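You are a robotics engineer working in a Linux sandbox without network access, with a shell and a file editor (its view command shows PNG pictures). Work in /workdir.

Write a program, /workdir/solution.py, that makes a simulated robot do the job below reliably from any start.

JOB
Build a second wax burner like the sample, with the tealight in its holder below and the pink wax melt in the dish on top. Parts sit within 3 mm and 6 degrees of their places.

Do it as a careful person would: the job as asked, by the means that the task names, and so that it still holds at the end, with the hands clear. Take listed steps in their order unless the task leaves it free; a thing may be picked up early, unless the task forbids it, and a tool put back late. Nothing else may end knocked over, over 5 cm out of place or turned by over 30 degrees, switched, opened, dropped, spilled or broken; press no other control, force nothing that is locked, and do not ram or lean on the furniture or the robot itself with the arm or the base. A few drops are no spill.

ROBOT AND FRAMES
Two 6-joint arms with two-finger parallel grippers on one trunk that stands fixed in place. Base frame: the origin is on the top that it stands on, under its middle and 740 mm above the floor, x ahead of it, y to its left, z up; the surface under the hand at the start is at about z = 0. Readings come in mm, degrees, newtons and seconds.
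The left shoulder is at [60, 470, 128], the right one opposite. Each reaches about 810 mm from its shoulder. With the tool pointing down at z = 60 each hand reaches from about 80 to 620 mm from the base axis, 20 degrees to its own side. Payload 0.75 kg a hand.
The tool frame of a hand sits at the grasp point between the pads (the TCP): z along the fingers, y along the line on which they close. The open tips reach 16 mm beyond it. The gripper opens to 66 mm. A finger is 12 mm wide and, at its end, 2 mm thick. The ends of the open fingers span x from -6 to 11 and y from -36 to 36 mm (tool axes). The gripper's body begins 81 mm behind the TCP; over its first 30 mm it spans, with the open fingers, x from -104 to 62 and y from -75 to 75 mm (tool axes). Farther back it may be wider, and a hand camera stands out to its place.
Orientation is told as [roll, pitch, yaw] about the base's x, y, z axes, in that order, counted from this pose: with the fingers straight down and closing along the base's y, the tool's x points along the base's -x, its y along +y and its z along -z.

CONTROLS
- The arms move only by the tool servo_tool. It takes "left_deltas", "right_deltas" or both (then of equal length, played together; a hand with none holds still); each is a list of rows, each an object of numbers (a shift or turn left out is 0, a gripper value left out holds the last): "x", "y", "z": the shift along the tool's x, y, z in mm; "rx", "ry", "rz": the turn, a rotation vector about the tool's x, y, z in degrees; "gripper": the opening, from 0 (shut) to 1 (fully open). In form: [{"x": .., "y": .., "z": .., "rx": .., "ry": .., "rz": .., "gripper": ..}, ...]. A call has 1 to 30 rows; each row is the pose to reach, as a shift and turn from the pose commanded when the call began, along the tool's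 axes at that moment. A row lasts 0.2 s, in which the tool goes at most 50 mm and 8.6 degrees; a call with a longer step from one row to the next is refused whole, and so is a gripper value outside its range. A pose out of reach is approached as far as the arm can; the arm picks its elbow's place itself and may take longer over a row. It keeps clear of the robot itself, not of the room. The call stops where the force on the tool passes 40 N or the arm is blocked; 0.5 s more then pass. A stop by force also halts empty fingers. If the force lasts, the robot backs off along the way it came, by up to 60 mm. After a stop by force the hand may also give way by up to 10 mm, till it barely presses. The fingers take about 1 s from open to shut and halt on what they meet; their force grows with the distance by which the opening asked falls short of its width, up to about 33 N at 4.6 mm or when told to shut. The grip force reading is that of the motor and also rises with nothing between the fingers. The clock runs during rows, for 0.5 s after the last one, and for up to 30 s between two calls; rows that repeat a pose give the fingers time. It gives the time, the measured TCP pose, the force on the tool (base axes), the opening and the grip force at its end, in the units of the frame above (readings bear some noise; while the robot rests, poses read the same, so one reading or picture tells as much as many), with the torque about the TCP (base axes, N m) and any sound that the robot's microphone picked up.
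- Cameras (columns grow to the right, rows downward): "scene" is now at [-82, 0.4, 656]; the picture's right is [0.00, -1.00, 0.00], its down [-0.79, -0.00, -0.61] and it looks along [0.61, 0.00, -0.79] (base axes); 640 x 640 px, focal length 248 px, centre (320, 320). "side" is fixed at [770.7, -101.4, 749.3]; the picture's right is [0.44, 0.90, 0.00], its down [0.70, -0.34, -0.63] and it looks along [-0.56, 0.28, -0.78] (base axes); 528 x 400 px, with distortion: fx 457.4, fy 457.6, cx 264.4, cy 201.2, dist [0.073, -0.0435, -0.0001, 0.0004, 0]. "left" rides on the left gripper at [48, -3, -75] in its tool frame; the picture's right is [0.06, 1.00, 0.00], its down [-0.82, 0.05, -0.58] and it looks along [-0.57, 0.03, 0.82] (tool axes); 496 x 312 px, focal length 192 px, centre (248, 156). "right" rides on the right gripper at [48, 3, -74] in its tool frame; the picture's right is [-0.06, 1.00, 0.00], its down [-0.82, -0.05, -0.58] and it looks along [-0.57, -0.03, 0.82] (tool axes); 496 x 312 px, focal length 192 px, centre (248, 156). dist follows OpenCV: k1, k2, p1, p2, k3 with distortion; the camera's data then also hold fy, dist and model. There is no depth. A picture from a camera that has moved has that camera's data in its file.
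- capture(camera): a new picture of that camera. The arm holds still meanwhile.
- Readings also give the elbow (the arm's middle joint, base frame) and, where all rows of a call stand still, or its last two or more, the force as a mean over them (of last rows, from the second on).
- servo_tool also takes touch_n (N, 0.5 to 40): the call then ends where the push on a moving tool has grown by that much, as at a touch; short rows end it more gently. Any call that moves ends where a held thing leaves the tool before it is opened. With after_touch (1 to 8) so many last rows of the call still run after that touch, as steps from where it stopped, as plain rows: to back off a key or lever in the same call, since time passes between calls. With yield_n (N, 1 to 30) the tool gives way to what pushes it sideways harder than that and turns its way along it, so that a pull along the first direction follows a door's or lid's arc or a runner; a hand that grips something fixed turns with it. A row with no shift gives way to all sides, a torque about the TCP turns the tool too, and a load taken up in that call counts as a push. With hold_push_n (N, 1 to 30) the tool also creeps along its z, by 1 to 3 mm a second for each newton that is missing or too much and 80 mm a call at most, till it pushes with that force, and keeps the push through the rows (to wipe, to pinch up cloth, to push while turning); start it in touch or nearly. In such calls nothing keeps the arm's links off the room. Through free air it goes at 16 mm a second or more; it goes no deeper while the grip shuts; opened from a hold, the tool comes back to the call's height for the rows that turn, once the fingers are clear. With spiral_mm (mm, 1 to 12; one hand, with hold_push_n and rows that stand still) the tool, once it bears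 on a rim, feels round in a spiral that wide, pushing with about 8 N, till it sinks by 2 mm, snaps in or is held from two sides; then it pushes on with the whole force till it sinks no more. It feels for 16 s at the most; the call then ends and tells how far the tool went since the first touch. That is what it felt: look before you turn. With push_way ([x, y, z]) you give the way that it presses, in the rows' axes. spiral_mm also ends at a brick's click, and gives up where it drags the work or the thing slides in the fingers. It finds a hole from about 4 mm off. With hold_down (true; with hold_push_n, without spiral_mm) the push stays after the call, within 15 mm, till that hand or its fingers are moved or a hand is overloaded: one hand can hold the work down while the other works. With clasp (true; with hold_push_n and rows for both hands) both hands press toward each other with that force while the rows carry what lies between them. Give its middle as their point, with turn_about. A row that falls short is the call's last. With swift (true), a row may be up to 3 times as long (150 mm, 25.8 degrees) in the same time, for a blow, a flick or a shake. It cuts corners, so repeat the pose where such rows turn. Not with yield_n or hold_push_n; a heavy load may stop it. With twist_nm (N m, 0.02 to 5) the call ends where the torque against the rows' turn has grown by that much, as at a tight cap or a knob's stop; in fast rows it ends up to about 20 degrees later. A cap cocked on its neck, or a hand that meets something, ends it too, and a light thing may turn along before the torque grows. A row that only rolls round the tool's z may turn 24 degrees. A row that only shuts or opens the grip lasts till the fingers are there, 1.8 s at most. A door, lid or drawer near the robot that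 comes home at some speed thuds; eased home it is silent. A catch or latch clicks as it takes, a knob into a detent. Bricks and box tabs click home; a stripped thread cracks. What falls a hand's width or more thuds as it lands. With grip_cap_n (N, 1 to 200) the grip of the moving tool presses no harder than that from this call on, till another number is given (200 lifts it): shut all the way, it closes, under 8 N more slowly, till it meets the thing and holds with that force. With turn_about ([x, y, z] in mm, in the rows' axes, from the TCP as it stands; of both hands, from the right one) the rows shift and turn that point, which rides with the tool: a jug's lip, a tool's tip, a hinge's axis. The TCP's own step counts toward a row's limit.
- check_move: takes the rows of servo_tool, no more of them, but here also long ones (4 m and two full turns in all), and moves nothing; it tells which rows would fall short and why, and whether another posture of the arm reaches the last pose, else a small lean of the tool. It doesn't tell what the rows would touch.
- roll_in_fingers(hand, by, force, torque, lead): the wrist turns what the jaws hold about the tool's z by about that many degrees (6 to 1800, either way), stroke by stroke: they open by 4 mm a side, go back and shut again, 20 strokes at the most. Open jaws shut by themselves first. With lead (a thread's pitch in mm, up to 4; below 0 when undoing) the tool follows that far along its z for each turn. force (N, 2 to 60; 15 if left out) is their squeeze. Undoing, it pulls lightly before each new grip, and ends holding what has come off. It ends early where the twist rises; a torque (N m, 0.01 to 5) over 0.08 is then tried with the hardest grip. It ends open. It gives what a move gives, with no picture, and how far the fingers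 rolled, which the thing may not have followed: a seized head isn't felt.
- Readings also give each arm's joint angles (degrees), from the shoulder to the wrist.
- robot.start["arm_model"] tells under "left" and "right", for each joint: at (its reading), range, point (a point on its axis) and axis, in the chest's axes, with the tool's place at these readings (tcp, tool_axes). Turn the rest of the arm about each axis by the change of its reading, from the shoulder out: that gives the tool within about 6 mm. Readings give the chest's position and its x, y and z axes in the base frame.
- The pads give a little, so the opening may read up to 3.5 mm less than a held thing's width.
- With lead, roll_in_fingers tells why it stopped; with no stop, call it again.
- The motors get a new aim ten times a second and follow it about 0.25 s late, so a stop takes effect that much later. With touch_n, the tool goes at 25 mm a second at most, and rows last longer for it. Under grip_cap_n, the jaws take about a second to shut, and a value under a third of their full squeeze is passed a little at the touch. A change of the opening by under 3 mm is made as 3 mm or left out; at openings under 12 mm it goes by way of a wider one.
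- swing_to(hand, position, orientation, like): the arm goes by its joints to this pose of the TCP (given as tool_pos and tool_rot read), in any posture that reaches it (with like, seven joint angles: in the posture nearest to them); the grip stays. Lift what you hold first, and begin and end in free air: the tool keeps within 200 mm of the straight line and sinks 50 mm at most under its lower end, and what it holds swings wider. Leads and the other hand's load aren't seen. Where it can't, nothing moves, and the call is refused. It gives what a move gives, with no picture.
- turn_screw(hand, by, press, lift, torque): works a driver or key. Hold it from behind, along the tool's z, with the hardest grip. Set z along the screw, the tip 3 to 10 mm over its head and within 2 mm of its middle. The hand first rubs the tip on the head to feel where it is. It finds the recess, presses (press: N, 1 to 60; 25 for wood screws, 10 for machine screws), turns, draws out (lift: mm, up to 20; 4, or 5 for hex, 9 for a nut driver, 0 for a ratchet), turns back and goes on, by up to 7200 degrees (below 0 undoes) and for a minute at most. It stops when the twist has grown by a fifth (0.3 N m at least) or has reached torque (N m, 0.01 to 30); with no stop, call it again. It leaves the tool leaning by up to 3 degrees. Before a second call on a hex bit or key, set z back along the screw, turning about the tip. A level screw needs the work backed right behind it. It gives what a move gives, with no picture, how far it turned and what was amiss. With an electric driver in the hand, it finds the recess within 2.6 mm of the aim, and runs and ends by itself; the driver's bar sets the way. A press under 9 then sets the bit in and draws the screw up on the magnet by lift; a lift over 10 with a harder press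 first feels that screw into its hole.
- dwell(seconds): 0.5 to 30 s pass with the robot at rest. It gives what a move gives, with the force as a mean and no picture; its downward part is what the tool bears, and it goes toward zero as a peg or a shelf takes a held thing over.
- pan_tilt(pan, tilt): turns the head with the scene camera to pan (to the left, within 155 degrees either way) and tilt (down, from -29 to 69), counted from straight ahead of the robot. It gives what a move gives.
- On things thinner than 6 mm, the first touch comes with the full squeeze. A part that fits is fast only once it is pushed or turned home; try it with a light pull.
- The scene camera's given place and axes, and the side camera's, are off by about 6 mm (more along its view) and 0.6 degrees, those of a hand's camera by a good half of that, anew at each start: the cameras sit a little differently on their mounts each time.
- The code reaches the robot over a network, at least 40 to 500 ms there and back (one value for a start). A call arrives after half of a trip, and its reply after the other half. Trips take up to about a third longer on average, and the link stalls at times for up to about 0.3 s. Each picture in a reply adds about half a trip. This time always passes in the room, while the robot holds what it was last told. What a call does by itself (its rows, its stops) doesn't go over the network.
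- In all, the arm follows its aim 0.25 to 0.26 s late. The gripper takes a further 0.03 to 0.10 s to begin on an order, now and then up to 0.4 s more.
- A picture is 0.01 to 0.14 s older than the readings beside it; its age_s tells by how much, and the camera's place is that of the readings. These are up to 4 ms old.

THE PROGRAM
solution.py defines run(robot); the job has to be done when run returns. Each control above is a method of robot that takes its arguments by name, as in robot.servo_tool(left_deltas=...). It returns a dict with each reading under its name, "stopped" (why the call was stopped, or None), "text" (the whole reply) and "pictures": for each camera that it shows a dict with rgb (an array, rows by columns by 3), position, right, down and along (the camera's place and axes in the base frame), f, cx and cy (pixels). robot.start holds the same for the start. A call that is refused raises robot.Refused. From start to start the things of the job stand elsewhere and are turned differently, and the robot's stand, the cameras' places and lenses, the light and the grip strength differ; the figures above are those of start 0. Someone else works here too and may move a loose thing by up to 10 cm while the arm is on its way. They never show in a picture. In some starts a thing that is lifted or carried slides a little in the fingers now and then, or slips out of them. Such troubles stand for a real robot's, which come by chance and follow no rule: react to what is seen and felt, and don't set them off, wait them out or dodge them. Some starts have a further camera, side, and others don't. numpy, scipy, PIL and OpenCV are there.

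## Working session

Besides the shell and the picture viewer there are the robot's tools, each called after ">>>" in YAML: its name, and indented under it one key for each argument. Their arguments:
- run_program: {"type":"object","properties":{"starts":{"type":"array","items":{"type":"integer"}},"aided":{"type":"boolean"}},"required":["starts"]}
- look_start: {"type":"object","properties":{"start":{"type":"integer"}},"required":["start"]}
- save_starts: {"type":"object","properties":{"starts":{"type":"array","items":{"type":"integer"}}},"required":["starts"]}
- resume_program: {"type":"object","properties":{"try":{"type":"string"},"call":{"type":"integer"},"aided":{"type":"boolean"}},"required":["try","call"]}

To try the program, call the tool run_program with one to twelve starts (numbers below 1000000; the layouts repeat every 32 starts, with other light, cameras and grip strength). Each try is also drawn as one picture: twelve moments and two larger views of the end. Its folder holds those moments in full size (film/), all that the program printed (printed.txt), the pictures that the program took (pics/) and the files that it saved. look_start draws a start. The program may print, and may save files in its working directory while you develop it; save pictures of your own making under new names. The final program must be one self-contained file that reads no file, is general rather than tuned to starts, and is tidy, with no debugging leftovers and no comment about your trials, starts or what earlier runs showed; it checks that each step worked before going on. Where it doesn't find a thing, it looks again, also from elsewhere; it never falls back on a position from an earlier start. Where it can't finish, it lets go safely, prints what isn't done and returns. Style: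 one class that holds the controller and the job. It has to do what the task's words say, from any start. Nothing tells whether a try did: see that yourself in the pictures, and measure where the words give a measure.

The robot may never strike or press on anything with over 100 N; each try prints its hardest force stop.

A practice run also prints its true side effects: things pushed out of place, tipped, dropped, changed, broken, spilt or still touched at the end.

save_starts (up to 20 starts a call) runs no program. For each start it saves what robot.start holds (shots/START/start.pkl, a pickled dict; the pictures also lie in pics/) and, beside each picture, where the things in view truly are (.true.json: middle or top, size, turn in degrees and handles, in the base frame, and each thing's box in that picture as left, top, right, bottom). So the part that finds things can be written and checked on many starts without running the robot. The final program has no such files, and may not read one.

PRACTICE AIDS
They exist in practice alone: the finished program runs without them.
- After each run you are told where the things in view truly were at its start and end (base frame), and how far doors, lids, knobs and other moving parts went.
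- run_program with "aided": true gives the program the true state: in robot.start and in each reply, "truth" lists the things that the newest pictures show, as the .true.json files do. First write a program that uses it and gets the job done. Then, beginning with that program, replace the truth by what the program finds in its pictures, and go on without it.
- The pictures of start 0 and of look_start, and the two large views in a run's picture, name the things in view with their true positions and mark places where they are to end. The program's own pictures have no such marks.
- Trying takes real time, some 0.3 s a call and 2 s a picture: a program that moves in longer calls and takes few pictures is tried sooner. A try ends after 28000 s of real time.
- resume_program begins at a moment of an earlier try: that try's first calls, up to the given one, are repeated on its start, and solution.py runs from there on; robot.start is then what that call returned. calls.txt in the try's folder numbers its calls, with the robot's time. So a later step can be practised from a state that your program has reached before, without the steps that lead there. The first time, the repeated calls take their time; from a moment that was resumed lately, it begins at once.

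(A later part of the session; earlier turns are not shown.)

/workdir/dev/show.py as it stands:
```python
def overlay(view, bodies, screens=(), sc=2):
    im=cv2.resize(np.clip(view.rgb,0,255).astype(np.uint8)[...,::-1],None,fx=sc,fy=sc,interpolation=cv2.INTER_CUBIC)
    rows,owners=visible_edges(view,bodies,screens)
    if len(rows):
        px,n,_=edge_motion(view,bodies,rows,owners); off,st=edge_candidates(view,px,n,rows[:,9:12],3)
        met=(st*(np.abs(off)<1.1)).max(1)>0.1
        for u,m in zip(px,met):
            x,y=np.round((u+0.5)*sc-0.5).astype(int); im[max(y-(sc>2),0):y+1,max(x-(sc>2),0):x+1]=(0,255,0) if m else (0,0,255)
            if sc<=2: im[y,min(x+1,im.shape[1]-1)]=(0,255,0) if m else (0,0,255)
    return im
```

```bash
cd /workdir; cat src/e_job.py
```

```text
    # ------------------------------------------------------------ seeing

    def picture(self, camera):
        return self.robot.capture(camera=camera)['pictures'][camera]

    def scenery(self, arm=None):
        """The bodies whose edges are fitted, and those that only hide things."""
        known = [part for part in (self.base, *self.parts) if part.pose is not None
                 and (not part.held or arm is not None and part is arm.load)]
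        return ([self.board, *self.sample[:3], *(part for part in known if part.sighted)],
                [*self.sample[3:], *(part for part in known if not part.sighted)])

    def survey(self):
        """Finds the board with the head camera and makes its frame the working frame."""
        for arm in self.arms:
            self.follow(arm, self.sweep(arm, [arm.joints, self.lifted(arm, arm.joints, 260)]), OPEN)
            self.park(arm)
        for pan in (None, 0, 30, -30):
            if pan is not None:
                self.robot.pan_tilt(pan=pan, tilt=55)
            picture = self.picture('scene')
            boards = board_guesses(make_view(picture, camera_pose(picture), np.eye(4), None))
            views = [self.head_view(picture, inverse(board)) for board in boards]
            view = max(views, key=lambda view: view.hits, default=None)
            if views and view.hits > max(200, 0.5 * view.samples):
                midway = frame(eye_of(view) / 2)
                level = aligned(camera_pose(picture) @ inverse(view.tool) @ midway, UP) @ inverse(midway)
                self.room, self.overview = inverse(raised(level, -level[2, 3])), view
                for arm in self.arms:
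                    arm.root = self.room @ arm.root
                for part in sorted(self.parts, key=lambda part: -part.shape.radius):
                    if part.pose is None:
                        self.search(view, part, thorough=False)
                return
        raise RuntimeError('the kit board was not found')

    def head_view(self, picture, room):
        doubt = np.diag(np.square([12, 12, 10, 0.8, 0.8, 1.2]))
        view = make_view(picture, room @ camera_pose(picture), np.eye(4), doubt)
        return fit(view, *self.scenery())[0]

    def calibrate(self, arm):
        """Before an arm's first task: finds where its camera sits from the outline of the
        fingers, and its readings' error from above the board, where many edges show."""
        outward = (self.base.pose[:3, 3] - shoulder_of(arm)) * [1, 1, 0]
        yaw = np.degrees(np.arctan2(outward[1], outward[0]))
        spot = shoulder_of(arm) * [1, 1, 0] + unit(outward) * min(length(outward), 440) + UP * 190
        self.travel(arm, frame(spot, (0, 0, yaw)) @ DOWN, OPEN)
        steps = [mount_error(self.robot.start['pictures'][arm.name], arm.mount,
                             self.robot.start[arm.name + '_width'])]
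        for width in (40, OPEN):
            self.grip(arm, width)
            steps.append(mount_error(self.picture(arm.name), arm.mount, arm.width))
        arm.mount, arm.calibrated = nudge(arm.mount, np.median(steps, 0)), True
        self.look(arm)

    def look(self, arm):
        """Takes a picture with the hand and corrects the hand's pose and the parts' by it."""
        read, jacobian = chain(arm, arm.joints)
        since = gap(chain(arm, arm.seen_at)[0], read)
        kept = np.ones(len(ERROR_SPREAD))
        kept[-6:] = np.exp(-(length(since[:3]) + 3 * length(since[3:]) + 5) / 120)
        fresh = ERROR_SPREAD ** 2 * (1 - kept ** 2 + 0.003 * (1 - kept[-1]))
        arm.error, arm.seen_at = arm.error * kept, arm.joints
        arm.error_doubt = arm.error_doubt * np.outer(kept, kept) + np.diag(fresh)
        mapping = error_map(read, jacobian)
        doubt = mapping @ arm.error_doubt @ mapping.T
        bodies, screens = self.scenery(arm)
        if arm.load is not None:
            arm.load.pose = arm.load.grasp
        start = make_view(self.picture(arm.name), tool_at(arm), arm.mount, doubt, arm.width)
        view, fitted = best_fit(start, bodies, screens)
        if view.hits > max(25, 0.3 * view.samples):
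            gain = arm.error_doubt @ mapping.T @ np.linalg.inv(doubt)
            arm.error = arm.error + gain @ (gap(read, view.tool) - mapping @ arm.error)
            arm.error_doubt = arm.error_doubt - gain @ (doubt - view.doubt) @ gain.T
        view.tool = tool_at(arm)
        for body, found in zip(bodies, fitted):
            body.match, body.seen = found.match, found.seen
        whole = self.shows([body for body in bodies if body.built])
        for body, found in zip(bodies, fitted):
            if body.spread is not None and (whole if body.built else self.shows([body])):
                body.pose = rested(body.shape, found.pose) if body.spread is LEANING else found.pose
                body.swell = found.swell
        return view

    @staticmethod
    def shows(bodies, share=0.55):
        """Whether the last picture showed these bodies where they are thought to be."""
        seen = sum(body.seen for body in bodies)
        return seen >= 20 and sum(body.seen * body.match for body in bodies) > share * seen

    # Each of the next three yields poses to try for a part, with their doubt and a bias.

    def likely_poses(self, view, part):
        """In its seat, where it was, or, for a leg, in any empty hole."""
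        if view.width is None:
            return
        if part.host is not None and part.host.built:
            yield self.seat_of(part), IN_SEAT * (2 if part.shape is MELT else 1), 0.04
            yield self.seat_of(part), LET_GO, -0.02
        if part.pose is not None and part.sighted:
            yield part.pose, LET_GO, -0.03
        if part.shape is LEG:
            legs = [leg for leg in self.parts if leg.shape is LEG]
            taken = [leg.pose for leg in legs if leg is not part and leg.pose is not None]
            for hole in (*map(frame, LEGS_AT), *map(self.seat_of, legs)):
                if all(length((hole - pose)[:3, 3]) > 10 for pose in taken):
                    yield hole, IN_SEAT, 0

    def resting_poses(self, view, part):
        """Flat on the table or the board, or leaning over the board's edge."""
        eye, form = eye_of(view), part.shape
        foot = form.tubes[0][1]
        for point, turn in product(self.patches(view, part), range(0, form.pitch or 1, 30)):
            def on_ray(height):
                return eye + (point - eye) * (height - eye[2]) / (point[2] - eye[2])

            beyond, outward = board_edge(point)
            for level in [0] * int(beyond > 0) + [BOARD_TOP] * int(beyond < 12):
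                yield frame(on_ray(level + form.height) - UP * form.height, UP * turn), ROUGH, 0
            if -12 < beyond < foot + 10 and view.width is not None:
                for lean in np.radians([13, 21, 29]):
                    axis = UP * np.cos(lean) + outward * np.sin(lean)
                    top = on_ray(foot * np.sin(lean) + form.height * axis[2])
                    pose = aligned(frame(top - axis * form.height, UP * turn), axis)
                    yield pose, ROUGH + LEANING, -0.01

    def fallen_poses(self, view, part):
        """On top of other things, tilted, or on its side."""
        form, eye, cloud = part.shape, eye_of(view), self.obstacles([part])
        if form is LEG:
            ways = [way for way in rods(view, self.others(part)) if self.unchecked(view, part, way[0])]
        else:
            tilts = (15, 35) if form is RING else (20, 40, 65, 90)
            turns = [frame(), *(tipped(*way) for way in product(tilts, range(0, 360, 45)))]
            spins = [frame(turn=UP * spin) for spin in range(0, form.pitch or 1, 40)]
            points = self.patches(view, part)[:3] if view.width is not None and part.host else []
            ways = [(point, turn @ spin) for point, turn, spin in product(points, turns, spins)]
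        for point, turn in ways:
            level = tilt_of(turn) < 1 or form is LEG and abs(tilt_of(turn) - 90) < 1
            spread = ROUGH + (IN_SEAT if level else 2 * LET_GO)
            yield come_to_rest(form, turn, eye, point, cloud), spread, -0.02 if level else -0.08

    def patches(self, view, part):
        points = [] if part.shape is LEG else blobs(view, part.shape, 5)
        return [point for point in points if self.unchecked(view, part, point)]

    def unchecked(self, view, part, point):
        """Whether a place may hold the part: the head does not offer one that a hand found empty."""
        empty = part.not_at if view.width is None else []
        return (length((point - self.room[:3, 3])[:2]) > 70
                and all(length((point - spot)[:2]) > 25 for spot in empty))

    def others(self, part):
        """The bodies that may hide a part or be mistaken for it."""
        return [body for body in sum(self.scenery(), [])
                if body is not part and not (part is self.base and body.built)]

    def search(self, view, part, thorough=True):
        """Looks for a part anywhere in a view. Returns whether it was found."""
        others, near = self.others(part), view.width is not None
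        best, best_score = None, 0.5 if not near else 0.65 if thorough else 0.85
        samples = len(outline(part.shape, np.full(3, 200)))
        steady = copy(view)
        steady.doubt = np.zeros((6, 6))
        for poses in (self.likely_poses, self.resting_poses, self.fallen_poses)[:2 + thorough]:
            for pose, spread, score in poses(view, part):
                found = fit(steady, [thing(part.name, part.shape, pose, spread)], others)[1][0]
                grounded = poses == self.resting_poses
                if any(self.overlap(found, other) for other in (others if grounded else self.sample)):
                    continue
                if grounded and (tilt_of(found.pose) > 7) == (spread is ROUGH):
                    continue
                score += (0.65 * found.match * min(1, found.seen / (0.55 * samples))
                          + 0.35 * colour_share(view, found, others)
                          - max(board_edge(found.pose[:3, 3])[0] - 130, 0) / 1000)
                if grounded:
                    score -= 0.03 * near * misfit(part.shape, found.pose)
                elif score > best_score and poses == self.fallen_poses:
                    score -= 0.04 * unrest(part.shape, found.pose, self.obstacles([part]))
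                if score > best_score:
                    best, best_score = found, score
            if best_score > (0.96 if part.shape is LEG else 0.85):
                break
        if best is not None:
            part.pose, part.match, part.seen = best.pose, best.match, best.seen
            part.sighted = near and length(best.pose[:3, 3] - eye_of(view)) < 340
            self.classify(part)
        return best is not None

    @staticmethod
    def overlap(body, other):
        """Whether a body lies within the outline of another one that stands on the ground."""
        apart = length((body.pose - other.pose)[:2, 3])
        return other.shape.radius > 0 and apart < body.shape.radius + other.shape.radius - 8

    def classify(self, part):
        """Notes whether a part is in its seat, on the ground, or on something else."""
        form = part.shape
        if part is self.base:
            part.pose = rested(form, self.snapped(part, part.source, part.pose))
            for other in self.built():
                other.pose, other.sighted = self.seat_of(other), part.sighted
            return
        part.built = part.host.built
        if part.built:
            miss = gap(self.snapped(part, part.pose, self.seat_of(part)), part.pose)
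            part.built = (length(miss[:2]) < (8 if form is MELT else 2.5) and length(miss[3:]) < 5
                          and abs(miss[2]) < max(2.5, 0.35 * part.depth))
        resting = rested(form, part.pose)
        level = tilt_of(resting) < 1 or abs(tilt_of(resting) - 90) < 1
        if part.built:
            part.pose = raised(aligned(part.pose, UP), -miss[2])
            part.spread = UPRIGHT if form is LEG else SEATED
        elif abs((resting - part.pose)[2, 3]) < 3.5 and (level or misfit(form, resting) < 8):
            part.pose, part.spread = resting, AT_REST if level else LEANING
        else:
            part.spread = IN_SEAT if tilt_of(part.pose) < 1.5 else LET_GO

    def lose(self, part):
        part.source, part.pose, part.sighted = part.pose, None, False
        if part is self.base:
            for other in self.built():
                other.pose = None
        else:
            part.built = False

    def confirm(self, view, part, enough=0.7):
        """Makes sure that a part is where it was thought to be, else finds it in the view."""
        if part.sighted and self.shows([part], enough) or self.search(view, part):
            return
        if not part.sighted:
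            part.not_at.append(middle_of(part.shape, part.pose))
        self.lose(part)
        raise RuntimeError(f'the {part.name} is not where it was')

    def audit(self, view):
        """Finds anew what was built in but does not show in its place."""
        if not self.base.sighted:
            return
        if self.base.seen > 60 and not self.shows([self.base, *self.built()], 0.4):
            self.lose(self.base)
            if not self.search(view, self.base):
                raise RuntimeError('the base is not where it was')
        for part in self.built():
            if part.seen > 60 and part.match < 0.35:
                self.confirm(view, part)

    def built(self):
        return [part for part in self.parts if part.built]

    def inspect(self, point, distance):
        """Points an empty hand at a place from some distance. Returns its view, or None."""
        cloud, best = self.obstacles(), (np.inf, None, None)
        for arm, lean in product(self.arms, (0, 15, 30, 45, 58)):
            hold = tipped(-lean, 0) @ DOWN @ frame((0, 0, -distance))
            cost, tool = self.best_turn(arm, frame(point), hold, 30, [OPEN], cloud, 0)
            cost += 0.5 * lean + 15 * arm.parked
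            if cost < best[0] and arm.load is None:
                best = cost, arm, tool
        _, arm, tool = best
        if arm is None:
            return None
        if not arm.calibrated:
            self.calibrate(arm)
        self.travel(arm, tool, OPEN)
        return self.look(arm)

    def sight(self, part):
        """Has a close look at a part that only the head has seen, and at its neighbours."""
        point = middle_of(part.shape, part.pose)
        view = self.inspect(point, 70 + 1.5 * max(part.shape.radius, 28)) or self.inspect(point, 190)
        if view is None:
            part.not_at.append(point)
            self.lose(part)
            raise RuntimeError(f'no hand can look at the {part.name}')
        for other in sorted(self.parts, key=lambda other: -other.shape.radius):
            if other is not part and other.pose is not None and not (other.sighted or other.built):
                if length(other.pose[:3, 3] - point) < 130:
< truncated lines 281-338 >
...(corners[:, 2] - ground_under(corners, 2)).min()
            if ground < 1.2 or not within_reach(arm, tool):
                continue
            near = cloud[cloud[:, 2] > corners[:, 2].min() - 2]
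            ways = [tool, backed(tool, 20), backed(tool, 45), raised(tool, rise)]
            room = min(hand_clearance(way, widths[0], near) for way in ways)
            cost = 2.5 * max(14 - room, 0) + 6 * max(5 - ground, 0) + 60 * max(0.8 + tool[2, 2], 0)
            if room > 1 and cost < best[0] and all(hand_clearance(tool, w, near) > 0.5 for w in widths[1:]):
                joints = solve(arm, tool)
                if joints is not None:
                    cost += max(strain(arm, solve(arm, way, joints)) for way in (tool, *ways[2:]))
                    if cost < best[0]:
                        best = cost, tool
        return best

    @staticmethod
    def seat_of(part):
        return aligned(part.host.pose, UP) @ part.seat

    @staticmethod
    def entry(part, hold, spot):
        """How deep a held part has to go down, and how much of that it has to fall because
        the fingertips have no room."""
        if spot is not None:
            return part.depth if part.shape is LEG else 3, 0
        tips = carry(hold, np.vstack([finger_outline(part.span, side)[:2] for side in (-1, 1)]))
        return part.depth, float(np.clip(part.depth - tips[:, 2].min() - part.dip, 0, part.depth))

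    def delivery(self, arm, part, hold, spot, cloud):
        """The cost and the tool's pose for letting a part go in its seat, or at a spot."""
        depth, fall = self.entry(part, hold, spot)
        goal = raised(self.seat_of(part), fall) if spot is None else spot
        return self.best_turn(arm, goal, hold, part.shape.pitch, [part.span + 8], cloud,
                              depth - fall + 15)

    def plan(self, part, start, spot=None):
        """The cheapest way for one arm to take a part from start to its seat (or to spot)."""
        cloud, best = self.obstacles([part]), Record(cost=np.inf, spot=spot)
        beside = self.obstacles([part, part.host if spot is None else None])
        toppled = tilt_of(start) > 50
        starts = [start]
        if part.shape is LEG and toppled:
            starts.append(start @ frame(UP * LEG.height, (0, 180, 0)))
        for (cost, lean, hold), arm, start in product(self.holds(part, toppled), self.arms, starts):
            cost += part.fuss * abs(lean) * (spot is None) + 15 * part.failed.count((arm.name, lean))
            if cost < best.cost:
                extra, tool = self.best_turn(arm, start, hold, part.shape.pitch, self.openings(part),
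                                             cloud, part.depth + 20)
                cost += extra
            if cost < best.cost:
                cost += self.delivery(arm, part, hold, spot, beside)[0]
            if cost < best.cost:
                vars(best).update(cost=cost, arm=arm, tool=tool, lean=lean, start=start)
        return best

    def free_spots(self, part, first):
        """Bare, flat places with room all round, where arm first and the one nearest to the
        base reach with ease. Only the table between the board and the robot is trusted."""
        cloud, radius = self.obstacles([part]), max(part.shape.radius, 15)
        spots = ground_grid((-340, -260), (600, 540), 20.0, 0.0).reshape(-1, 3)
        spots[:, 2] = ground_under(spots)
        spots = spots[(np.abs(spots[:, 1]) < BOARD_HALF[1])
                      | (spots[:, 1] * (self.room[1, 3] - spots[:, 1]) > 0)]
        cost = 0.3 * length(spots - self.base.pose[:3, 3])
        for arm in (first, self.nearest_arm(self.base)):
            cost += np.maximum(np.abs(length((spots - shoulder_of(arm))[:, :2]) - 350) - 100, 0)
        margin = np.where(cloud[:, 2] > BOARD_TOP + 1, 30, 10) + np.clip(cloud[:, 2] / 2 - 15, 0, 60)
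        taken = []
        for spot in spots[np.argsort(cost)]:
            if ((length((cloud - spot)[:, :2]) - margin).min() > radius
                    and all(length(spot - other) > 45 for other in taken)
                    and (spot[2] > 0 or bare(self.overview, spot, radius + 25))):
                taken.append(spot)
                yield frame(spot)
                if len(taken) == 8:
                    return

    def nearest_arm(self, part):
        return min(self.arms, key=lambda arm: length(shoulder_of(arm) - part.pose[:3, 3]))

    def choose(self, part):
        """The plan for a part's next move: to its seat, or to a spot where a better hold or
        the other arm can take it. Its cost is infinite where there is none."""
        direct = self.plan(part, part.pose)
        if direct.cost > (55 if part.shape is not LEG else 150):
            for spot in self.free_spots(part, self.nearest_arm(part)):
                first = self.plan(part, part.pose, spot)
                if first.cost < direct.cost - 10 and self.plan(part, spot).cost < direct.cost - 20:
                    return first
        return direct

    # ------------------------------------------------------------ handling

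    @staticmethod
    def snapped(part, pose, goal):
        """The goal, turned about its axis to be nearest to pose as far as the part allows."""
        turn, pitch = gap(goal, aligned(pose, goal[:3, 2]))[3:] @ goal[:3, 2], part.shape.pitch
        return goal @ frame(turn=(0, 0, pitch * round(turn / pitch) if pitch else turn))

    def pick(self, plan, part):
        """Takes a part and lifts it clear."""
        arm, part.pose, part.hold = plan.arm, plan.start, (plan.arm.name, plan.lean)

        def aim(distance):
            turned = self.snapped(part, plan.start, part.pose)
            return backed(turned @ inverse(plan.start) @ plan.tool, distance)

        above, opening = self.overhang(part), self.openings(part)[0]
        self.travel(arm, aim(above + 22), opening)
        try:
            for distance in (above, 0, 0):
                self.confirm(self.look(arm), part)
                moved = gap(plan.tool, aim(0))
                if length(moved[:3]) > 10 or length(moved[3:]) > 10 or part.built:
                    raise RuntimeError(f'the {part.name} lies otherwise than was thought')
                if length(gap(tool_at(arm), aim(distance))[:3]) > 1.8:
                    self.settle(arm, aim(distance), 1.3)
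            self.grip(arm, 0, part.squeeze)
            if not -5 < arm.width - part.span < 2.5:
                part.failed.append(part.hold)
                self.grip(arm, opening)
                raise RuntimeError(f'the fingers missed the {part.name}')
        except RuntimeError:
            self.line(arm, backed(plan.tool, above + 22))
            raise
        tool = tool_at(arm)
        centred = gap(tool, aim(0))[:3] @ tool[:3, 1] * tool[:3, 1]
        part.source, part.goal = part.pose, plan.spot
        part.pose = part.grasp = inverse(tool) @ frame(-centred) @ part.pose
        part.held, part.spread, arm.load = True, IN_HAND, part
        self.line(arm, raised(tool, part.depth + 20), 6, free=False)
        self.check_load(arm)

    @staticmethod
    def overhang(part):
        """How far the hand has to draw back for its tips to be clear of a part."""
        return part.shape.height - part.tips[0] + 10

    def feel_load(self, arm):
        """Notices by the opening where a load has left the fingers."""
        part = arm.load
        if part is not None and arm.width < part.span - 7:
            part.pose, part.held, arm.load = tool_at(arm) @ part.pose, False, None
            self.lose(part)
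            self.withdraw(arm, 30)
            raise RuntimeError(f'the {part.name} slipped out of the fingers')

    def check_load(self, arm):
        """Looks at what the hand holds, and finds it anew if it has slid in the fingers."""
        part = arm.load
        view = self.look(arm)
        if part.match < 0.88 or length((part.pose - part.grasp)[:3, 3]) > 2:
            steady, guess = copy(view), copy(part)
            steady.doubt, guess.spread = np.zeros((6, 6)), SLID
            for turn in (0, 18, -18):
                guess.pose = frame(PAD, (0, turn, 0)) @ frame(-PAD) @ part.pose
                found = fit(steady, [guess])[1][0]
                if found.seen >= 20 and found.match > max(part.match + (0.12 if turn else 0.04), 0.7):
                    part.pose, part.grasp, part.match = found.pose, found.pose, found.match
        self.audit(view)

    def ready(self, part):
        return all(other.built for other in (part.host, *part.after))

    def put(self, arm):
        """Brings the load to its seat, else to a free spot, else back; sets it down, lets go."""
        part = arm.load
        goals = [part.goal] * (part.goal is not None or self.ready(part))
        for spot in chained(goals, [] if part.shape is LEG else self.free_spots(part, arm)):
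            cloud = self.obstacles([part.host if spot is None else None])
            tool = self.delivery(arm, part, inverse(part.pose), spot, cloud)[1]
            if tool is not None:
                break
        else:
            spot, tool = part.source, part.source @ inverse(part.pose)

        def goal():
            return self.seat_of(part) if spot is None else spot

        def aim(height, aside):
            turned = self.snapped(part, tool_at(arm) @ part.pose, goal())
            return frame(aside + UP * height) @ turned @ inverse(part.pose)

        def offset():
            return (tool_at(arm) @ part.pose - goal())[:3, 3]

        def line_up(height, aside):
            for _ in range(4):
                self.settle(arm, aim(height, aside), 1.0, part.pose[:3, 3])
                self.check_load(arm)
                if length((offset() - aside)[:2]) < (1.1 if spot is None else 3):
                    break

        depth, fall = self.entry(part, inverse(part.pose), spot)
        self.travel(arm, raised(tool, depth - fall + 15))
        self.check_load(arm)
        # An arm that presses down gives way outward, so it aims a little short.
        outward = unit((tool[:3, 3] - shoulder_of(arm)) * [1, 1, 0])
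        for aside in np.outer((-0.5, -1.4, 0, 1.2, -2.5, -0.5, 3), outward):
            line_up(depth + 4, aside)
            depth, fall = self.entry(part, inverse(part.pose), spot)
            self.line(arm, aim(fall if fall else -2, aside), 3, free=False)
            self.check_load(arm)
            if spot is not None or offset()[2] < fall + 0.55 * (depth - fall):
                break
            self.line(arm, raised(tool_at(arm), depth + 6 - offset()[2]), 5, free=False)
        else:
            part.failed.append(part.hold)
            part.goal = next(self.free_spots(part, arm), part.source)
            raise RuntimeError(f'the {part.name} does not go in')
        if spot is None and part.shape is MELT and length(offset()[:2]) > 1.1:
            line_up(fall, aside)
        self.release(arm, self.snapped(part, tool_at(arm) @ part.pose, goal()), fall)
        self.judge(arm, part)

    def release(self, arm, expected, fall):
        """Opens the fingers and draws back."""
        part = arm.load
        part.pose, part.held, part.spread, arm.load = expected, False, LET_GO, None
        self.grip(arm, min(OPEN, arm.width + 5 if fall else part.span + 8))
        self.line(arm, raised(tool_at(arm), 10), 5, free=False)
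        self.withdraw(arm, self.overhang(part) + 10)

    def withdraw(self, arm, distance):
        """Draws the hand back, and up till the fingers have room to open wide."""
        tool, cloud = backed(tool_at(arm), distance), self.obstacles()
        self.line(arm, tool)
        for rise in range(0, 80, 10):
            if hand_clearance(raised(tool, rise), OPEN, cloud) > 6:
                if rise:
                    self.line(arm, raised(tool, rise))
                self.grip(arm, OPEN)
                return

    def judge(self, arm, part):
        """Looks at how a part has come to lie, and notes whether it is in its seat."""
        view = self.look(arm)
        self.confirm(view, part, enough=1)
        self.audit(view)

    # ------------------------------------------------------------ the order of work

    def locate(self, part):
        """Takes a step toward knowing where a part is. Returns False if none is needed."""
        if part.sighted:
            return False
        part.steps += 1
        if part.pose is None:
            self.find(part)
        else:
            self.sight(part)
        return True

    def advance(self):
        """Takes the next step of the work. Returns False where none is left."""
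        if not self.base.sighted:
            return self.base.steps < MOST_STEPS and self.locate(self.base)
        for arm in self.arms:
            if arm.load is not None:
                arm.load.steps += 1
                if arm.load.steps > MOST_STEPS:
                    arm.load.goal = arm.load.source
                if arm.load.steps > MOST_STEPS + 3:
                    return False
                self.put(arm)
                return True
        due = [part for part in self.parts
               if not part.built and part.steps < MOST_STEPS and self.ready(part)]
        for part in due:
            if self.locate(part):
                return True
            plan = self.choose(part)
            if plan.cost < np.inf:
                part.steps += 1
                if plan.arm.calibrated:
                    self.pick(plan, part)
                else:
                    self.calibrate(plan.arm)
                return True
        return False

    def let_go(self, arm):
        """Lowers what a hand still holds till it touches down, and opens the fingers."""
        tool = tool_at(arm)
        down = tool[:3, :3].T @ -UP * (tool[2, 3] + 10)
        rows = [dict(zip('xyz', (down * share).tolist())) for share in np.linspace(0, 1, 31)[1:]]
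        self.take_readings(self.robot.servo_tool(**{arm.name + '_deltas': rows}, touch_n=8))
        arm.order = arm.joints
        self.release(arm, tool_at(arm) @ arm.load.pose, 0)

    def attempt(self, step, *arguments):
        """Takes a step and returns what it does. Trouble is reported, and gives None."""
        try:
            return step(*arguments)
        except (RuntimeError, np.linalg.LinAlgError, self.robot.Refused) as trouble:
            print(f'Trouble: {trouble}')
            return None

    def run(self):
        self.attempt(self.survey)
        for _ in range(MOST_STEPS * len(self.parts)):
            if self.overview is None or self.attempt(self.advance) is False:
                break
        for arm in self.arms:
            if arm.load is not None:
                self.attempt(self.let_go, arm)
            if not arm.parked:
                self.attempt(self.park, arm)
        missing = [part.name for part in self.parts if not part.built]
        print('Not done: ' + ', '.join(missing) if missing else 'The burner is built.')


def run(robot):
    BurnerBuilder(robot).run()
```

```bash
cd /workdir; sed -n 278,342p src/e_job.py; cat src/d_job.py
```

```text
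        for other in sorted(self.parts, key=lambda other: -other.shape.radius):
            if other is not part and other.pose is not None and not (other.sighted or other.built):
                if length(other.pose[:3, 3] - point) < 130:
                    self.search(view, other, thorough=False)
        self.confirm(view, part)

    def find(self, part):
        """Looks for a missing part where it was last, with the head, then from many places."""
        last = np.zeros(3) if part.source is None else part.source[:3, 3] * [1, 1, 0]
        if part.source is not None and part is not self.base:
            view = self.inspect(last, 200)
            if view is not None and self.search(view, part):
                return
        self.clear_view()
        for pan, tilt in ((0, 55), (35, 62), (-35, 62)):
            self.robot.pan_tilt(pan=pan, tilt=tilt)
            if self.search(self.head_view(self.picture('scene'), self.room), part):
                return
        places = ground_grid((-420, -130), (700, 400), 130.0, 0.0).reshape(-1, 3)
        for place in places[np.argsort(length(places - last))]:
            view = self.inspect(place, 200)
            if view is not None and self.search(view, part):
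                return
        part.steps = MOST_STEPS
        raise RuntimeError(f'the {part.name} was not found')

    # ------------------------------------------------------------ planning

    @staticmethod
    def holds(part, toppled):
        """Ways to hold a part: a cost, the hand's lean and the tool's pose in the part's frame.
        What has toppled is taken aslant, nearer to the fingertips, so that it can be set upright."""
        leans = (42, 52, 62, -42, -52) if toppled else (0, 12, -12, 22, -22, 32, 42, 52)
        for lean, (rank, tips) in product(leans, enumerate(part.tips)):
            tool = tipped(-lean, 0) @ DOWN @ frame(-PAD - 3 * toppled * UP)
            tool = raised(tool, tips - carry(tool, FINGER[:2])[:, 2].min())
            cost = 12 * rank + (0 if toppled else 0.6 * abs(lean) + max(lean - 32, 0))
            if part.shape is RING:
                wall = frame(turn=(0, 0, 30)) @ frame((RING.radius - part.span / 2, 0, 0))
                for side in (90, -90):
                    yield cost, lean, wall @ frame(turn=(0, 0, side)) @ tool
            else:
                yield cost, lean, tool

    @staticmethod
    def openings(part):
        """The openings that the fingers pass as they take a part, the widest first."""
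        return np.linspace(min(OPEN, part.span + 20), part.span, 3)

    @staticmethod
    def best_turn(arm, pose, hold, pitch, widths, cloud, rise):
        """The cost and the tool's pose for a hold on something at pose, at the best of its turns.
        The hand must be able to come to it, to work its fingers there and to rise from it."""
        outward = unit((pose[:3, 3] - shoulder_of(arm)) * [1, 1, 0])
        tools = [pose @ frame(turn=(0, 0, turn)) @ hold for turn in range(0, 360, pitch or 15)]
        best = np.inf, None
        for tool in sorted(tools, key=lambda tool: tool[:3, 0] @ outward):
            if 0.07 * angle_between(-tool[:3, 0] * [1, 1, 0], outward) > best[0]:
                break
            corners = hand_corners(tool, widths[0])
            ground = (corners[:, 2] - ground_under(corners, 2)).min()
            if ground < 1.2 or not within_reach(arm, tool):
                continue
            near = cloud[cloud[:, 2] > corners[:, 2].min() - 2]
            ways = [tool, backed(tool, 20), backed(tool, 45), raised(tool, rise)]
# ---------------------------------------------------------------- the job

# Doubt about a part's pose (three shifts, three turns) in different situations.
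AT_REST = np.array([0.8, 0.8, 0, 0, 0, 0.6])
ROUGH = np.array([5, 5, 0, 0, 0, 6])
LEANING = np.array([1.5, 1.5, 0.5, 2.5, 2.5, 0.1])
UPRIGHT = np.array([0.3, 0.3, 0, 0.4, 0.4, 0])
SEATED = np.array([0.3, 0.3, 0, 0, 0, 0.1])
IN_SEAT = np.array([1.2, 1.2, 0.3, 0.3, 0.3, 1])
LET_GO = np.array([2, 2, 1.5, 2.5, 2.5, 2])
IN_HAND = np.array([1.2, 0.6, 1, 0.7, 1, 1])
SLID = np.array([4, 1, 4, 2, 10, 3])
MOST_STEPS = 16


class BurnerBuilder:
    """Controls both arms and builds the burner part by part."""

    def __init__(self, robot):
        self.robot = robot
        self.arms = [make_arm(name, robot.start) for name in ('left', 'right')]
        self.room, self.overview = np.eye(4), None
        self.take_readings(robot.start)
        for arm in self.arms:
            camera = camera_pose(robot.start['pictures'][arm.name])
            arm.mount = inverse(chain(arm, arm.joints)[0]) @ camera
        self.board = thing('board', BOARD, frame())
        sample = [(BASE, (0, 0, 0)), (RING, (0, 0, 98)), (DISH, (0, 0, 96)), (MELT, (0, 0, 100))]
        sample += [(HOLDER, (0, 0, 13)), (TEALIGHT, (0, 0, 17))]
        sample += [(LEG, (*hole, 6)) for hole in HOLES]
        self.sample = [thing('sample', form, frame(np.add(SAMPLE_AT, at))) for form, at in sample]

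        self.base = base = self.part('base', BASE, at=BASE_AT)
        base.built, base.spread = True, np.zeros(6)
        holder = self.part('holder', HOLDER, base, (0, 0, 13), depth=5, span=48, tips=(7, 11))
        tealight = self.part('tealight', TEALIGHT, holder, (0, 0, 4), depth=14, span=38,
                             tips=(8, 10.5), squeeze=18)
        legs = [self.part(f'leg {index + 1}', LEG, base, (*hole, 6), at, depth=12, span=13,
                          tips=(57, 78), spread=UPRIGHT)
                for index, (hole, at) in enumerate(zip(HOLES, LEGS_AT[::-1]))]
        ring = self.part('ring', RING, base, (0, 0, 98), RING_AT, depth=11, span=28.7,
                         tips=(-3, 2), dip=20, fuss=1.5, after=[tealight, *legs])
        dish = self.part('dish', DISH, ring, (0, 0, -2), depth=12, span=58, tips=(14.5,))
        melt = self.part('melt', MELT, dish, (0, 0, 4), depth=22, span=38, tips=(10.5,),
                         squeeze=6, dip=3, fuss=3)
        self.parts = [holder, tealight, *legs, ring, dish, melt]

    @staticmethod
    def part(name, form, host=None, seat=(0, 0, 0), at=None, **traits):
        """A part that goes depth deep into its seat on host, after certain others. The fingers
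        take it where it is span wide, with squeeze, their tips at one of the heights in tips.
        They may dip that far below the seat's rim. Fuss is the cost of leaning the hand there."""
        part = thing(name, form, at and frame(at), AT_REST)
        vars(part).update(host=host, seat=frame(seat), after=[], squeeze=200, dip=-1, fuss=0,
                          sighted=at is not None, not_at=[], steps=0, source=None, goal=None,
                          grasp=None, hold=None, failed=[])
        vars(part).update(traits)
        return part

    # ------------------------------------------------------------ moving

    def take_readings(self, reply):
        """Takes the joint angles from the tool's pose, which reads finer than they do."""
        for arm in self.arms:
            pose = frame(reply[arm.name + '_tool_pos'])
            angles = reply[arm.name + '_tool_rot']
            pose[:3, :3] = Rotation.from_euler('xyz', angles, degrees=True).as_matrix()
            coarse = np.array(reply[arm.name + '_joint angles'])[JOINTS]
            fine = solve(arm, self.room @ pose @ DOWN, coarse, as_read=True)
            arm.joints = coarse if fine is None or np.abs(fine - coarse).max() > 2 else fine
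            arm.width = reply[arm.name + '_width']

    def send(self, arm, orders, width=None, **options):
        """Plays joint orders as tool rows. Returns why the robot stopped early, or None."""
        for first in range(0, len(orders), 30):
            origin = inverse(chain(arm, arm.order)[0])
            rows = []
            for order in orders[first:first + 30]:
                step = gap(np.eye(4), origin @ chain(arm, order)[0])
                rows.append(dict(zip(('x', 'y', 'z', 'rx', 'ry', 'rz'), step.tolist())))
                if width is not None:
                    rows[-1]['gripper'] = float(np.clip(width / OPEN, 0, 1))
            reply = self.robot.servo_tool(**{arm.name + '_deltas': rows}, **options)
            self.take_readings(reply)
            arm.order = order
            if reply['stopped']:
                arm.order = arm.joints + arm.slack[:, 0]
                arm.slack_doubt[:, 0, 0] += 1
                return reply['stopped']
        return None

    def follow(self, arm, path, width=None, free=True):
        """Moves through joint angles, ordering each joint beyond its aim by the lag that
        friction gives it. After a move through free air that lag is learned anew, and it is
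        taken back out of the order so that the joints do not creep on."""
        start, last, order = arm.joints, arm.joints, arm.order
        heading, orders = np.zeros(6), []
        for joints in path:
            moving = np.abs(joints - last) > 0.05
            heading = np.where(moving, np.sign(joints - last), heading)
            last = np.where(moving, joints, last)
            aim = joints + arm.slack[:, 0] + arm.slack[:, 1] * heading
            stride = gap(chain(arm, order)[0], chain(arm, aim)[0])
            pieces = int(max(length(stride[:3]) / 46, length(stride[3:]) / 8)) + 1
            orders += list(np.linspace(order, aim, pieces + 1)[1:])
            order = aim
        arm.parked = False
        stopped = self.send(arm, [*orders, order, order - free * arm.slack[:, 1] * heading], width)
        self.feel_load(arm)
        if stopped:
            raise RuntimeError(f'the {arm.name} arm was stopped: {stopped}')
        for index in np.flatnonzero(heading * free):
            doubt, probe = arm.slack_doubt[index], np.array([1, heading[index]])
            doubt[0, 0] += 0.03 ** 2 + (0.004 * np.abs(arm.joints - start).sum()) ** 2
            gain = doubt @ probe / (probe @ doubt @ probe + SCATTER[index] ** 2)
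            arm.slack[index] += gain * (order[index] - arm.joints[index] - probe @ arm.slack[index])
            doubt -= np.outer(gain, probe @ doubt)

    def line(self, arm, target, stride=12, width=None, free=True):
        """Moves the tool straight to target, stride mm a row, and ends gently."""
        start = tool_at(arm)
        step = gap(start, target)
        rows = int(max(length(step[:3]) / stride, length(step[3:]) / 4)) + 1
        path = [arm.joints]
        for share in np.r_[np.arange(1, rows), rows - 0.3, rows] / rows:
            path.append(solve(arm, nudge(start, step * share), path[-1]))
            if path[-1] is None:
                raise RuntimeError(f'the {arm.name} arm does not reach')
        self.follow(arm, path[1:], width, free)

    def settle(self, arm, target, tolerance, point=PAD, tries=3):
        """Goes to target and corrects till this point of the tool is near enough."""
        for _ in range(tries):
            self.line(arm, target)
            miss = carry(tool_at(arm), point) - carry(target, point)
            if length(miss * [1, 1, 0.5]) < tolerance:
                break

    def grip(self, arm, width, squeeze=200):
        """Sets the opening while the arm holds still."""
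        self.send(arm, [arm.order] * (5 if width < 1 else 2), width, grip_cap_n=squeeze)

    def obstacles(self, without=()):
        clouds = [FURNITURE, carry(self.room, HEAD_POST)]
        clouds += [ARM_FOOT + shoulder_of(arm) * [1, 1, 0] for arm in self.arms]
        for body in [self.base, *self.sample, *self.parts]:
            if body.pose is not None and not body.held and not any(body is b for b in without):
                clouds.append(carry(body.pose, skin(body.shape.tubes)))
        return np.vstack(clouds)

    @staticmethod
    def room_round(arm, tool, cloud):
        """Least distance from the hand and its load to the cloud and the ground."""
        corners = hand_corners(tool, arm.width)
        least = hand_clearance(tool, arm.width, cloud)
        if arm.load is not None:
            least = min(least, clearance(arm.load.shape, tool @ arm.load.pose, cloud))
        return min(least, (corners[:, 2] - ground_under(corners)).min())

    @staticmethod
    def lifted(arm, joints, height):
        """The posture raised to height, drawn toward the shoulder as far as that needs."""
        tool = tool_at(arm, joints)
        if tool[2, 3] >= height:
            return joints
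        inward = unit((shoulder_of(arm) - tool[:3, 3]) * [1, 1, 0])
        for pull in range(0, 160, 20):
            found = solve(arm, frame(inward * pull + UP * (height - tool[2, 3])) @ tool, joints)
            if found is not None and found[2] > 26:
                return found
        return joints

    @staticmethod
    def sweep(arm, stations):
        """Joint angles along the stations, spaced for brisk rows with soft starts and ends."""
        times = [0.0]
        for start, end in zip(stations, stations[1:]):
            poses = [chain(arm, joints)[0] for joints in np.linspace(start, end, 5)]
            steps = np.array([gap(a, b) for a, b in zip(poses, poses[1:])])
            rows = np.maximum(length(steps[:, :3]) / 22, length(steps[:, 3:]) / 4.8).sum()
            times.append(times[-1] + rows + 1e-6)
        share = np.linspace(0, 1, int(times[-1]) + 3)[1:]
        eased = times[-1] * share ** 2 * (3 - 2 * share)
        return np.array([np.interp(eased, times, joint) for joint in np.transpose(stations)]).T

    def travel(self, arm, target, width=None):
        """Goes to target by the lowest way that keeps clear of everything."""
        self.clear_view(arm)
        self.pass_over(arm, target, width)

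    def pass_over(self, arm, target, width=None, lowest=0):
        goal = solve(arm, target)
        if goal is None:
            raise RuntimeError(f'the {arm.name} arm does not reach')
        cloud = self.obstacles()
        ends = [self.room_round(arm, tool, cloud) for tool in (tool_at(arm), target)]
        best = None
        for height in np.unique(np.maximum([0, 90, 115, 140, 165, 190, 215, 240, 270], lowest)):
            path = self.sweep(arm, [arm.joints, self.lifted(arm, arm.joints, height),
                                    self.lifted(arm, goal, height), goal])
            spare = 99
            for joints in path:
                tool = tool_at(arm, joints)
                wanted = min(25, *(room - 3 + 0.15 * length((tool - end)[:2, 3])
                                   for room, end in zip(ends, (tool_at(arm), target))))
                spare = min(spare, self.room_round(arm, tool, cloud) - wanted)
            if best is None or spare > best[0]:
                best = spare, path
            if spare >= 0:
                break
        self.follow(arm, best[1], width)

    def clear_view(self, but=None):
        for arm in self.arms:
            if arm is not but and not arm.parked:
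                self.park(arm)

    def park(self, arm):
        """Takes a hand out to its own side, clear of the work and of the head's view."""
        shoulder = carry(inverse(self.room), shoulder_of(arm))
        aside = self.room @ frame((shoulder[0] + 270, shoulder[1], 260)) @ DOWN
        self.pass_over(arm, aside, lowest=190)
        arm.parked = True
```

```bash
cd /workdir; cat src/a_shapes.py; cat build.sh
```

```text
"""Builds a wax burner like the sample on the kit board.

The head camera finds the board and the loose parts. The hand cameras fit the edges of
known shapes, which tells where the hand truly is, where each part lies and how it sits
in the fingers. Poses are 4 x 4 matrices in the board's frame (origin on the table under
its middle, x toward the sample, z up). Units are mm, degrees and newtons.
"""
from copy import copy
from itertools import chain as chained, product
from types import SimpleNamespace as Record

import cv2
import numpy as np
from scipy.spatial.transform import Rotation

UP = np.array([0.0, 0, 1])
DOWN = np.diag([-1.0, 1, -1, 1])


# ---------------------------------------------------------------- poses

def frame(shift=(0, 0, 0), turn=(0, 0, 0)):
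    pose = np.eye(4)
    pose[:3, :3] = cv2.Rodrigues(np.radians(np.array(turn, float)))[0]
    pose[:3, 3] = shift
    return pose


def inverse(pose):
    return np.linalg.inv(pose)


def carry(pose, points):
    return np.asarray(points) @ pose[:3, :3].T + pose[:3, 3]


def nudge(pose, step):
    """The pose shifted by step[:3] and turned about its own origin by step[3:]."""
    moved = frame(turn=step[3:]) @ pose
    moved[:3, 3] = pose[:3, 3] + step[:3]
    return moved


def raised(pose, height):
    return frame(UP * height) @ pose


def gap(start, end):
    """The step that nudges start onto end."""
    turn = Rotation.from_matrix(end[:3, :3] @ start[:3, :3].T).as_rotvec(degrees=True)
    return np.r_[end[:3, 3] - start[:3, 3], turn]


def length(vectors):
    return np.linalg.norm(vectors, axis=-1)


def unit(vectors):
    return vectors / np.maximum(length(vectors), 1e-9)[..., None]


def angle_between(a, b):
    return np.degrees(np.arccos(np.clip(unit(a) @ unit(b), -1, 1)))


def aligned(pose, axis):
    """The pose turned the shortest way so that its z lies along axis."""
    turn = unit(np.cross(pose[:3, 2], axis)) * angle_between(pose[:3, 2], axis)
    return nudge(pose, np.r_[0, 0, 0, turn])


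def tipped(tilt, bearing):
    """A pose whose z is tilted toward a bearing while its y stays level."""
    return frame(turn=(0, 0, bearing)) @ frame(turn=(0, tilt, 0))


def tilt_of(pose):
    return angle_between(pose[:3, 2], UP)


def spokes(count):
    angles = (np.arange(count) + 0.5) * 2 * np.pi / count
    return np.c_[np.cos(angles), np.sin(angles), np.zeros(count)]


def ramp(value, zero, one):
    return np.clip((value - zero) / (one - zero), 0, 1)


# ---------------------------------------------------------------- shapes

# A cue is a mix of red, green and blue that is higher on a surface than beside it.
# Any change of colour will do for a surface that mirrors.
MIRROR = (0, 0, 0)
TEAL, WOOD, GOLD = (-1, 0.5, 0.5), (1, -0.2, -0.2), (1, 0.7, -0.7)
WHITE, BRIGHT, DARK = (0.2, 0.5, 1), (1, 1, 1), (-1, -1, -1)


def edge_rows(points, along, outward, cue, facing=-1):
    """Edge samples: point, direction, way off the surface, cue, least turn to the eye."""
    rows = np.zeros((len(points), 13))
    rows[:, :3], rows[:, 3:6], rows[:, 6:9] = points, along, outward
    rows[:, 9:12], rows[:, 12] = unit(np.array(cue, float)), facing
    return rows


def hoop(radius, height, cue, count, outward=1, facing=-1, centre=(0, 0)):
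    radial = spokes(count)
    points = radial * radius + [*centre, height]
    return edge_rows(points, np.cross(UP, radial), radial * outward, cue, facing)


def scallop(radius, height, facing=-1):
    """A rim with twelve lobes."""
    radial, phase = spokes(72), spokes(6)[np.arange(72) % 6]
    along = unit(np.cross(UP, radial) - 0.37 * phase[:, 1:2] * radial)
    points = radial * radius * (1 + 0.031 * phase[:, :1]) + UP * height
    return edge_rows(points, along, np.cross(along, UP), MIRROR, facing)


def stroke(start, end, outward, cue, count):
    start, end = np.array(start, float), np.array(end, float)
    points = start + np.outer((np.arange(count) + 0.5) / count, end - start)
    return edge_rows(points, unit(end - start), outward, cue)


def rectangle(centre, half, cue, spacing):
    rows = []
    for side, (across, along) in product((-1, 1), (np.eye(3)[:2], np.eye(3)[1::-1])):
        middle, reach = centre + side * across * (across[:2] @ half), along * (along[:2] @ half)
        rows.append(stroke(middle - reach, middle + reach, side * across, cue,
                           int(2 * length(reach) / spacing)))
    return np.vstack(rows)


def shape(edges=(), tubes=(), flanks=(), swell=0.2, spin=0, tint=None, face=None, pitch=None):
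    """Tubes (inner and outer radius, bottom, top) give the solid; flanks are cylinders
    (radius, bottom, top, cue) whose outline shows. Swell is by how much its edges may
    seem to lie outside or inside, spin by how much it may be turned otherwise than thought.
    Tint is its colour between the two radii of face. Pitch is the turn after which it fits
    its seat again (None: any)."""
    return Record(edges=np.vstack([np.zeros((0, 13)), *edges]), tubes=tubes, flanks=flanks,
                  radius=max((tube[1] for tube in tubes), default=0),
                  height=max((tube[3] for tube in tubes), default=0),
                  swell=swell, spin=spin, tint=tint, face=face, pitch=pitch)


def holes(radius, height):
    return [hoop(radius, height, BRIGHT, 14, -1, centre=hole) for hole in HOLES]


BOARD_HALF, BOARD_TOP = np.array([300.0, 105]), 9.0
BASE_AT, RING_AT, SAMPLE_AT = (0, 38, 9), (-142, 35, 18), (228, 40, 9)
LEGS_AT = [(112, y, 14) for y in (-35, 15, 65)]
HOLES = [(42 * np.cos(a), 42 * np.sin(a)) for a in np.radians([90, 210, 330])]

# What is fixed on the board, as middle of the top and half sizes: the rack, the ring's
# three rails and the label.
FITTINGS = [((112, 15, 26.2), (13, 68)), ((-178.5, 5, 18), (3, 23)), ((-105.5, 5, 18), (3, 23)),
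            ((-142, 73.3, 18), (16, 3)), ((-233, -92, 9), (56, 8))]

RIM = rectangle(UP * BOARD_TOP, BOARD_HALF, TEAL, 5)
BOARD = shape([RIM, *(rectangle(*fitting, WOOD, 4) for fitting in FITTINGS)], swell=0)
BASE = shape(
    [hoop(55.8, 18, WOOD, 100), hoop(25.7, 18, BRIGHT, 40, -1), *holes(4.85, 17.7)],
    [(0, 56, 0, 13), (24.6, 56, 13, 18)], swell=0.1, tint='wood', face=(8, 52), pitch=120)
RING = shape(
    [hoop(54.9, 9.6, MIRROR, 100), hoop(26.8, 8.7, MIRROR, 50, -1), *holes(5.7, 10)],
    [(26.3, 55, 0, 10)], tint='wood', face=(30, 52), pitch=120)
LEG = shape(
    [hoop(6.3, 12, MIRROR, 20, facing=0.1), hoop(6.5, 92, MIRROR, 20), hoop(3.1, 103, GOLD, 14)],
    [(0, 3.7, 0, 12), (0, 6.5, 12, 92), (0, 3.4, 92, 103)],
    [(6.3, 12, 92, MIRROR), (3.7, 93, 102, MIRROR)], tint='brass')
HOLDER = shape(
    [hoop(24, 16.9, MIRROR, 60), hoop(20.85, 17.7, MIRROR, 50, -1),
     hoop(24, 0.6, MIRROR, 60, facing=0.08)],
    [(0, 24, 0, 4), (20.3, 24, 4, 17.8)], tint='gold', face=(0, 23))
TEALIGHT = shape(
    [hoop(19.1, 15.9, WHITE, 60), hoop(19, 0, MIRROR, 40, facing=0.25)],
    [(0, 19, 0, 16)], [(19, 0, 16, MIRROR)], swell=0.35, tint='white', face=(0, 17))
DISH = shape(
    [hoop(28.9, 25.9, WHITE, 70), hoop(25.6, 25.9, WHITE, 50, -1)],
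    [(0, 25.5, 0, 4), (22, 25.5, 4, 10), (25, 29, 10, 26)], tint='white', face=(0, 28))
MELT = shape(
    [scallop(19.25, 18), scallop(16.75, 0, 0.2)],
    [(0, 16.6, 0, 12), (0, 19.2, 12, 18)], spin=9, tint='pink', face=(0, 17))

# One finger's outline in the tool frame, y counted outward from its pad: the far and
# near corners of the tip, two points up the outer side, and one up the inner side.
FINGER = np.array([(-1.1, 0, 16.1), (8.7, 0.36, 17), (14.7, 14.7, -14), (15.5, 24, -24),
                   (-32.6, 8.7, -70)])


def finger_outline(width, side):
    return (FINGER + [0, width / 2, 0]) * [1, side, 1]


def fingers(width):
    rows = []
    for side in (-1, 1):
        far, near, outer, _, inner = finger_outline(width, side)
        rows += [stroke(far, near, (0, -side, 1), DARK, 7)[1:-1],
                 stroke(near, outer, (1, 0, 1), DARK, 24)[2:],
                 stroke(far, inner, (0, -side, 0), DARK, 36)[2:25]]
    return shape(rows, swell=0)


def thing(name, form, pose, spread=None):
    """Something in the scene. Spread is the doubt about its pose (None: it is fixed).
    While it is held, its pose is counted from the tool. What is built in moves as one."""
    return Record(name=name, shape=form, pose=pose, spread=spread, held=False, built=False,
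                  match=0.0, seen=0, swell=0.0)


def outline(form, eye):
    """A shape's edge samples as seen from eye, which is given in the shape's own frame."""
    rows = [form.edges]
    distance = max(length(eye[:2]), 1e-6)
    bearing = np.arctan2(eye[1], eye[0])
    for (radius, bottom, top, cue), side in product(form.flanks, (-1, 1)):
        if distance > 2 * radius:
            angle = bearing + side * np.arccos(radius / distance)
            outward = np.array([np.cos(angle), np.sin(angle), 0])
            rows.append(stroke(outward * radius + UP * bottom, outward * radius + UP * top,
                               outward, cue, int((top - bottom) / 3)))
    return np.vstack(rows)


def hidden(form, pose, points, eye, margin):
    """Which of the points the shape, grown by margin, hides from eye."""
    start, eye = carry(inverse(pose), points), carry(inverse(pose), eye)
    way = unit(eye - start)
    far = length(eye - start)
    climb = np.where(np.abs(way[:, 2]) < 1e-6, 1e-6, way[:, 2])
    nearest = -(start[:, :2] * way[:, :2]).sum(1) / np.maximum((way[:, :2] ** 2).sum(1), 1e-9)
    covered = np.zeros(len(points), bool)
    for inner, outer, bottom, top in form.tubes:
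        ends = np.sort((np.array([[bottom], [top]]) - start[:, 2]) / climb, 0)
        enter, leave = np.maximum(ends[0], 3.0), np.minimum(ends[1], far)
        spots = np.stack([enter, leave, np.clip(nearest, enter, leave)])
        radii = length(start[:, :2] + spots[..., None] * way[:, :2])
        covered |= (enter < leave) & (radii[2] < outer + margin) & (radii.max(0) > inner - margin)
    return covered


def board_edge(point):
    """How far a point lies outside the board (below 0: inside), and the way outward."""
    beyond = np.abs(point[:2]) - BOARD_HALF
    way = np.maximum(beyond, 0) if beyond.max() > 0 else np.eye(2)[beyond.argmax()]
    return beyond @ unit(way), np.r_[unit(way) * np.sign(point[:2]), 0]


def middle_of(form, pose):
    return carry(pose, UP * form.height / 2)


def rested(form, pose):
    """The pose of a loose part that stands flat, lies on its side, or leans from the board
    down to the table."""
    tilt, ground = tilt_of(pose), ground_under(middle_of(form, pose))
    if tilt < 7:
        return raised(aligned(pose, UP), ground - pose[2, 3])
    if abs(tilt - 90) < 3:
        return raised(aligned(pose, pose[:3, 2] * [1, 1, 0]), ground + form.radius - pose[2, 3])
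    return raised(pose, form.tubes[0][1] * np.sin(np.radians(tilt)) - pose[2, 3])


def misfit(form, pose):
    """By how much a part at rest in this pose would miss the board's edge or cut into it."""
    beyond, foot = board_edge(pose[:3, 3])[0], form.tubes[0][1]
    if tilt_of(pose) > 7:
        return abs(pose[2, 3] + beyond * np.tan(np.radians(tilt_of(pose))) - BOARD_TOP)
    return max(beyond if pose[2, 3] > BOARD_TOP / 2 else foot - beyond, 0)


def clearance(form, pose, cloud):
    """Least distance from a shape to a cloud of points and to the ground."""
    points = carry(inverse(pose), cloud)
    radial, height, least = length(points[:, :2]), points[:, 2], 99
    for inner, outer, bottom, top in form.tubes:
        sides = [radial - outer, inner - radial if inner else -radial - 99, bottom - height, height - top]
        rims = carry(pose, np.vstack([spokes(18) * outer + UP * end for end in (bottom, top)]))
        least = min(least, np.max(sides, 0).min(initial=99), (rims[:, 2] - ground_under(rims)).min())
    return least


def unrest(form, pose, cloud):
    """By how much a part in this pose cuts into things, hovers, or is free to topple."""
    middle, hinge = frame(middle_of(form, pose)), unit(np.cross(UP, pose[:3, 2]))
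    rocked = [middle @ frame(turn=hinge * side) @ inverse(middle) @ pose for side in (-6, 6)]
    return (max(-clearance(form, pose, cloud) - 2, 0)
            + max(*(clearance(form, pose, cloud) - 1 for pose in rocked), 0))


def come_to_rest(form, turn, eye, point, cloud):
    """The pose, turned so, with its middle as far along the ray through point as it can be
    while it sinks from above without cutting into anything."""
    way = (point - eye) / (eye[2] - point[2])
    cloud = cloud[length(np.cross(cloud - eye, unit(way))) < form.radius + form.height / 2 + 10]
    sunk = max(eye[2] - 190, 45)
    while True:
        pose = frame(eye + way * sunk) @ turn @ frame(-UP * form.height / 2)
        room = clearance(form, pose, cloud)
        if room < 0.4:
            return pose
        sunk += room / length(way)


def ground_under(points, margin=0):
    return BOARD_TOP * (np.abs(points[..., :2]) < BOARD_HALF + margin).all(-1)


#!/bin/bash
cd /workdir
cat src/a_shapes.py src/b_vision.py src/c_arm.py src/d_job.py src/e_job.py > dev/main.py
if [ "$1" = final ]; then cp dev/main.py solution.py; else cat dev/main.py dev/show.py dev/harness.py $1 > solution.py; fi
python3 -m py_compile solution.py && wc -l solution.py
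```

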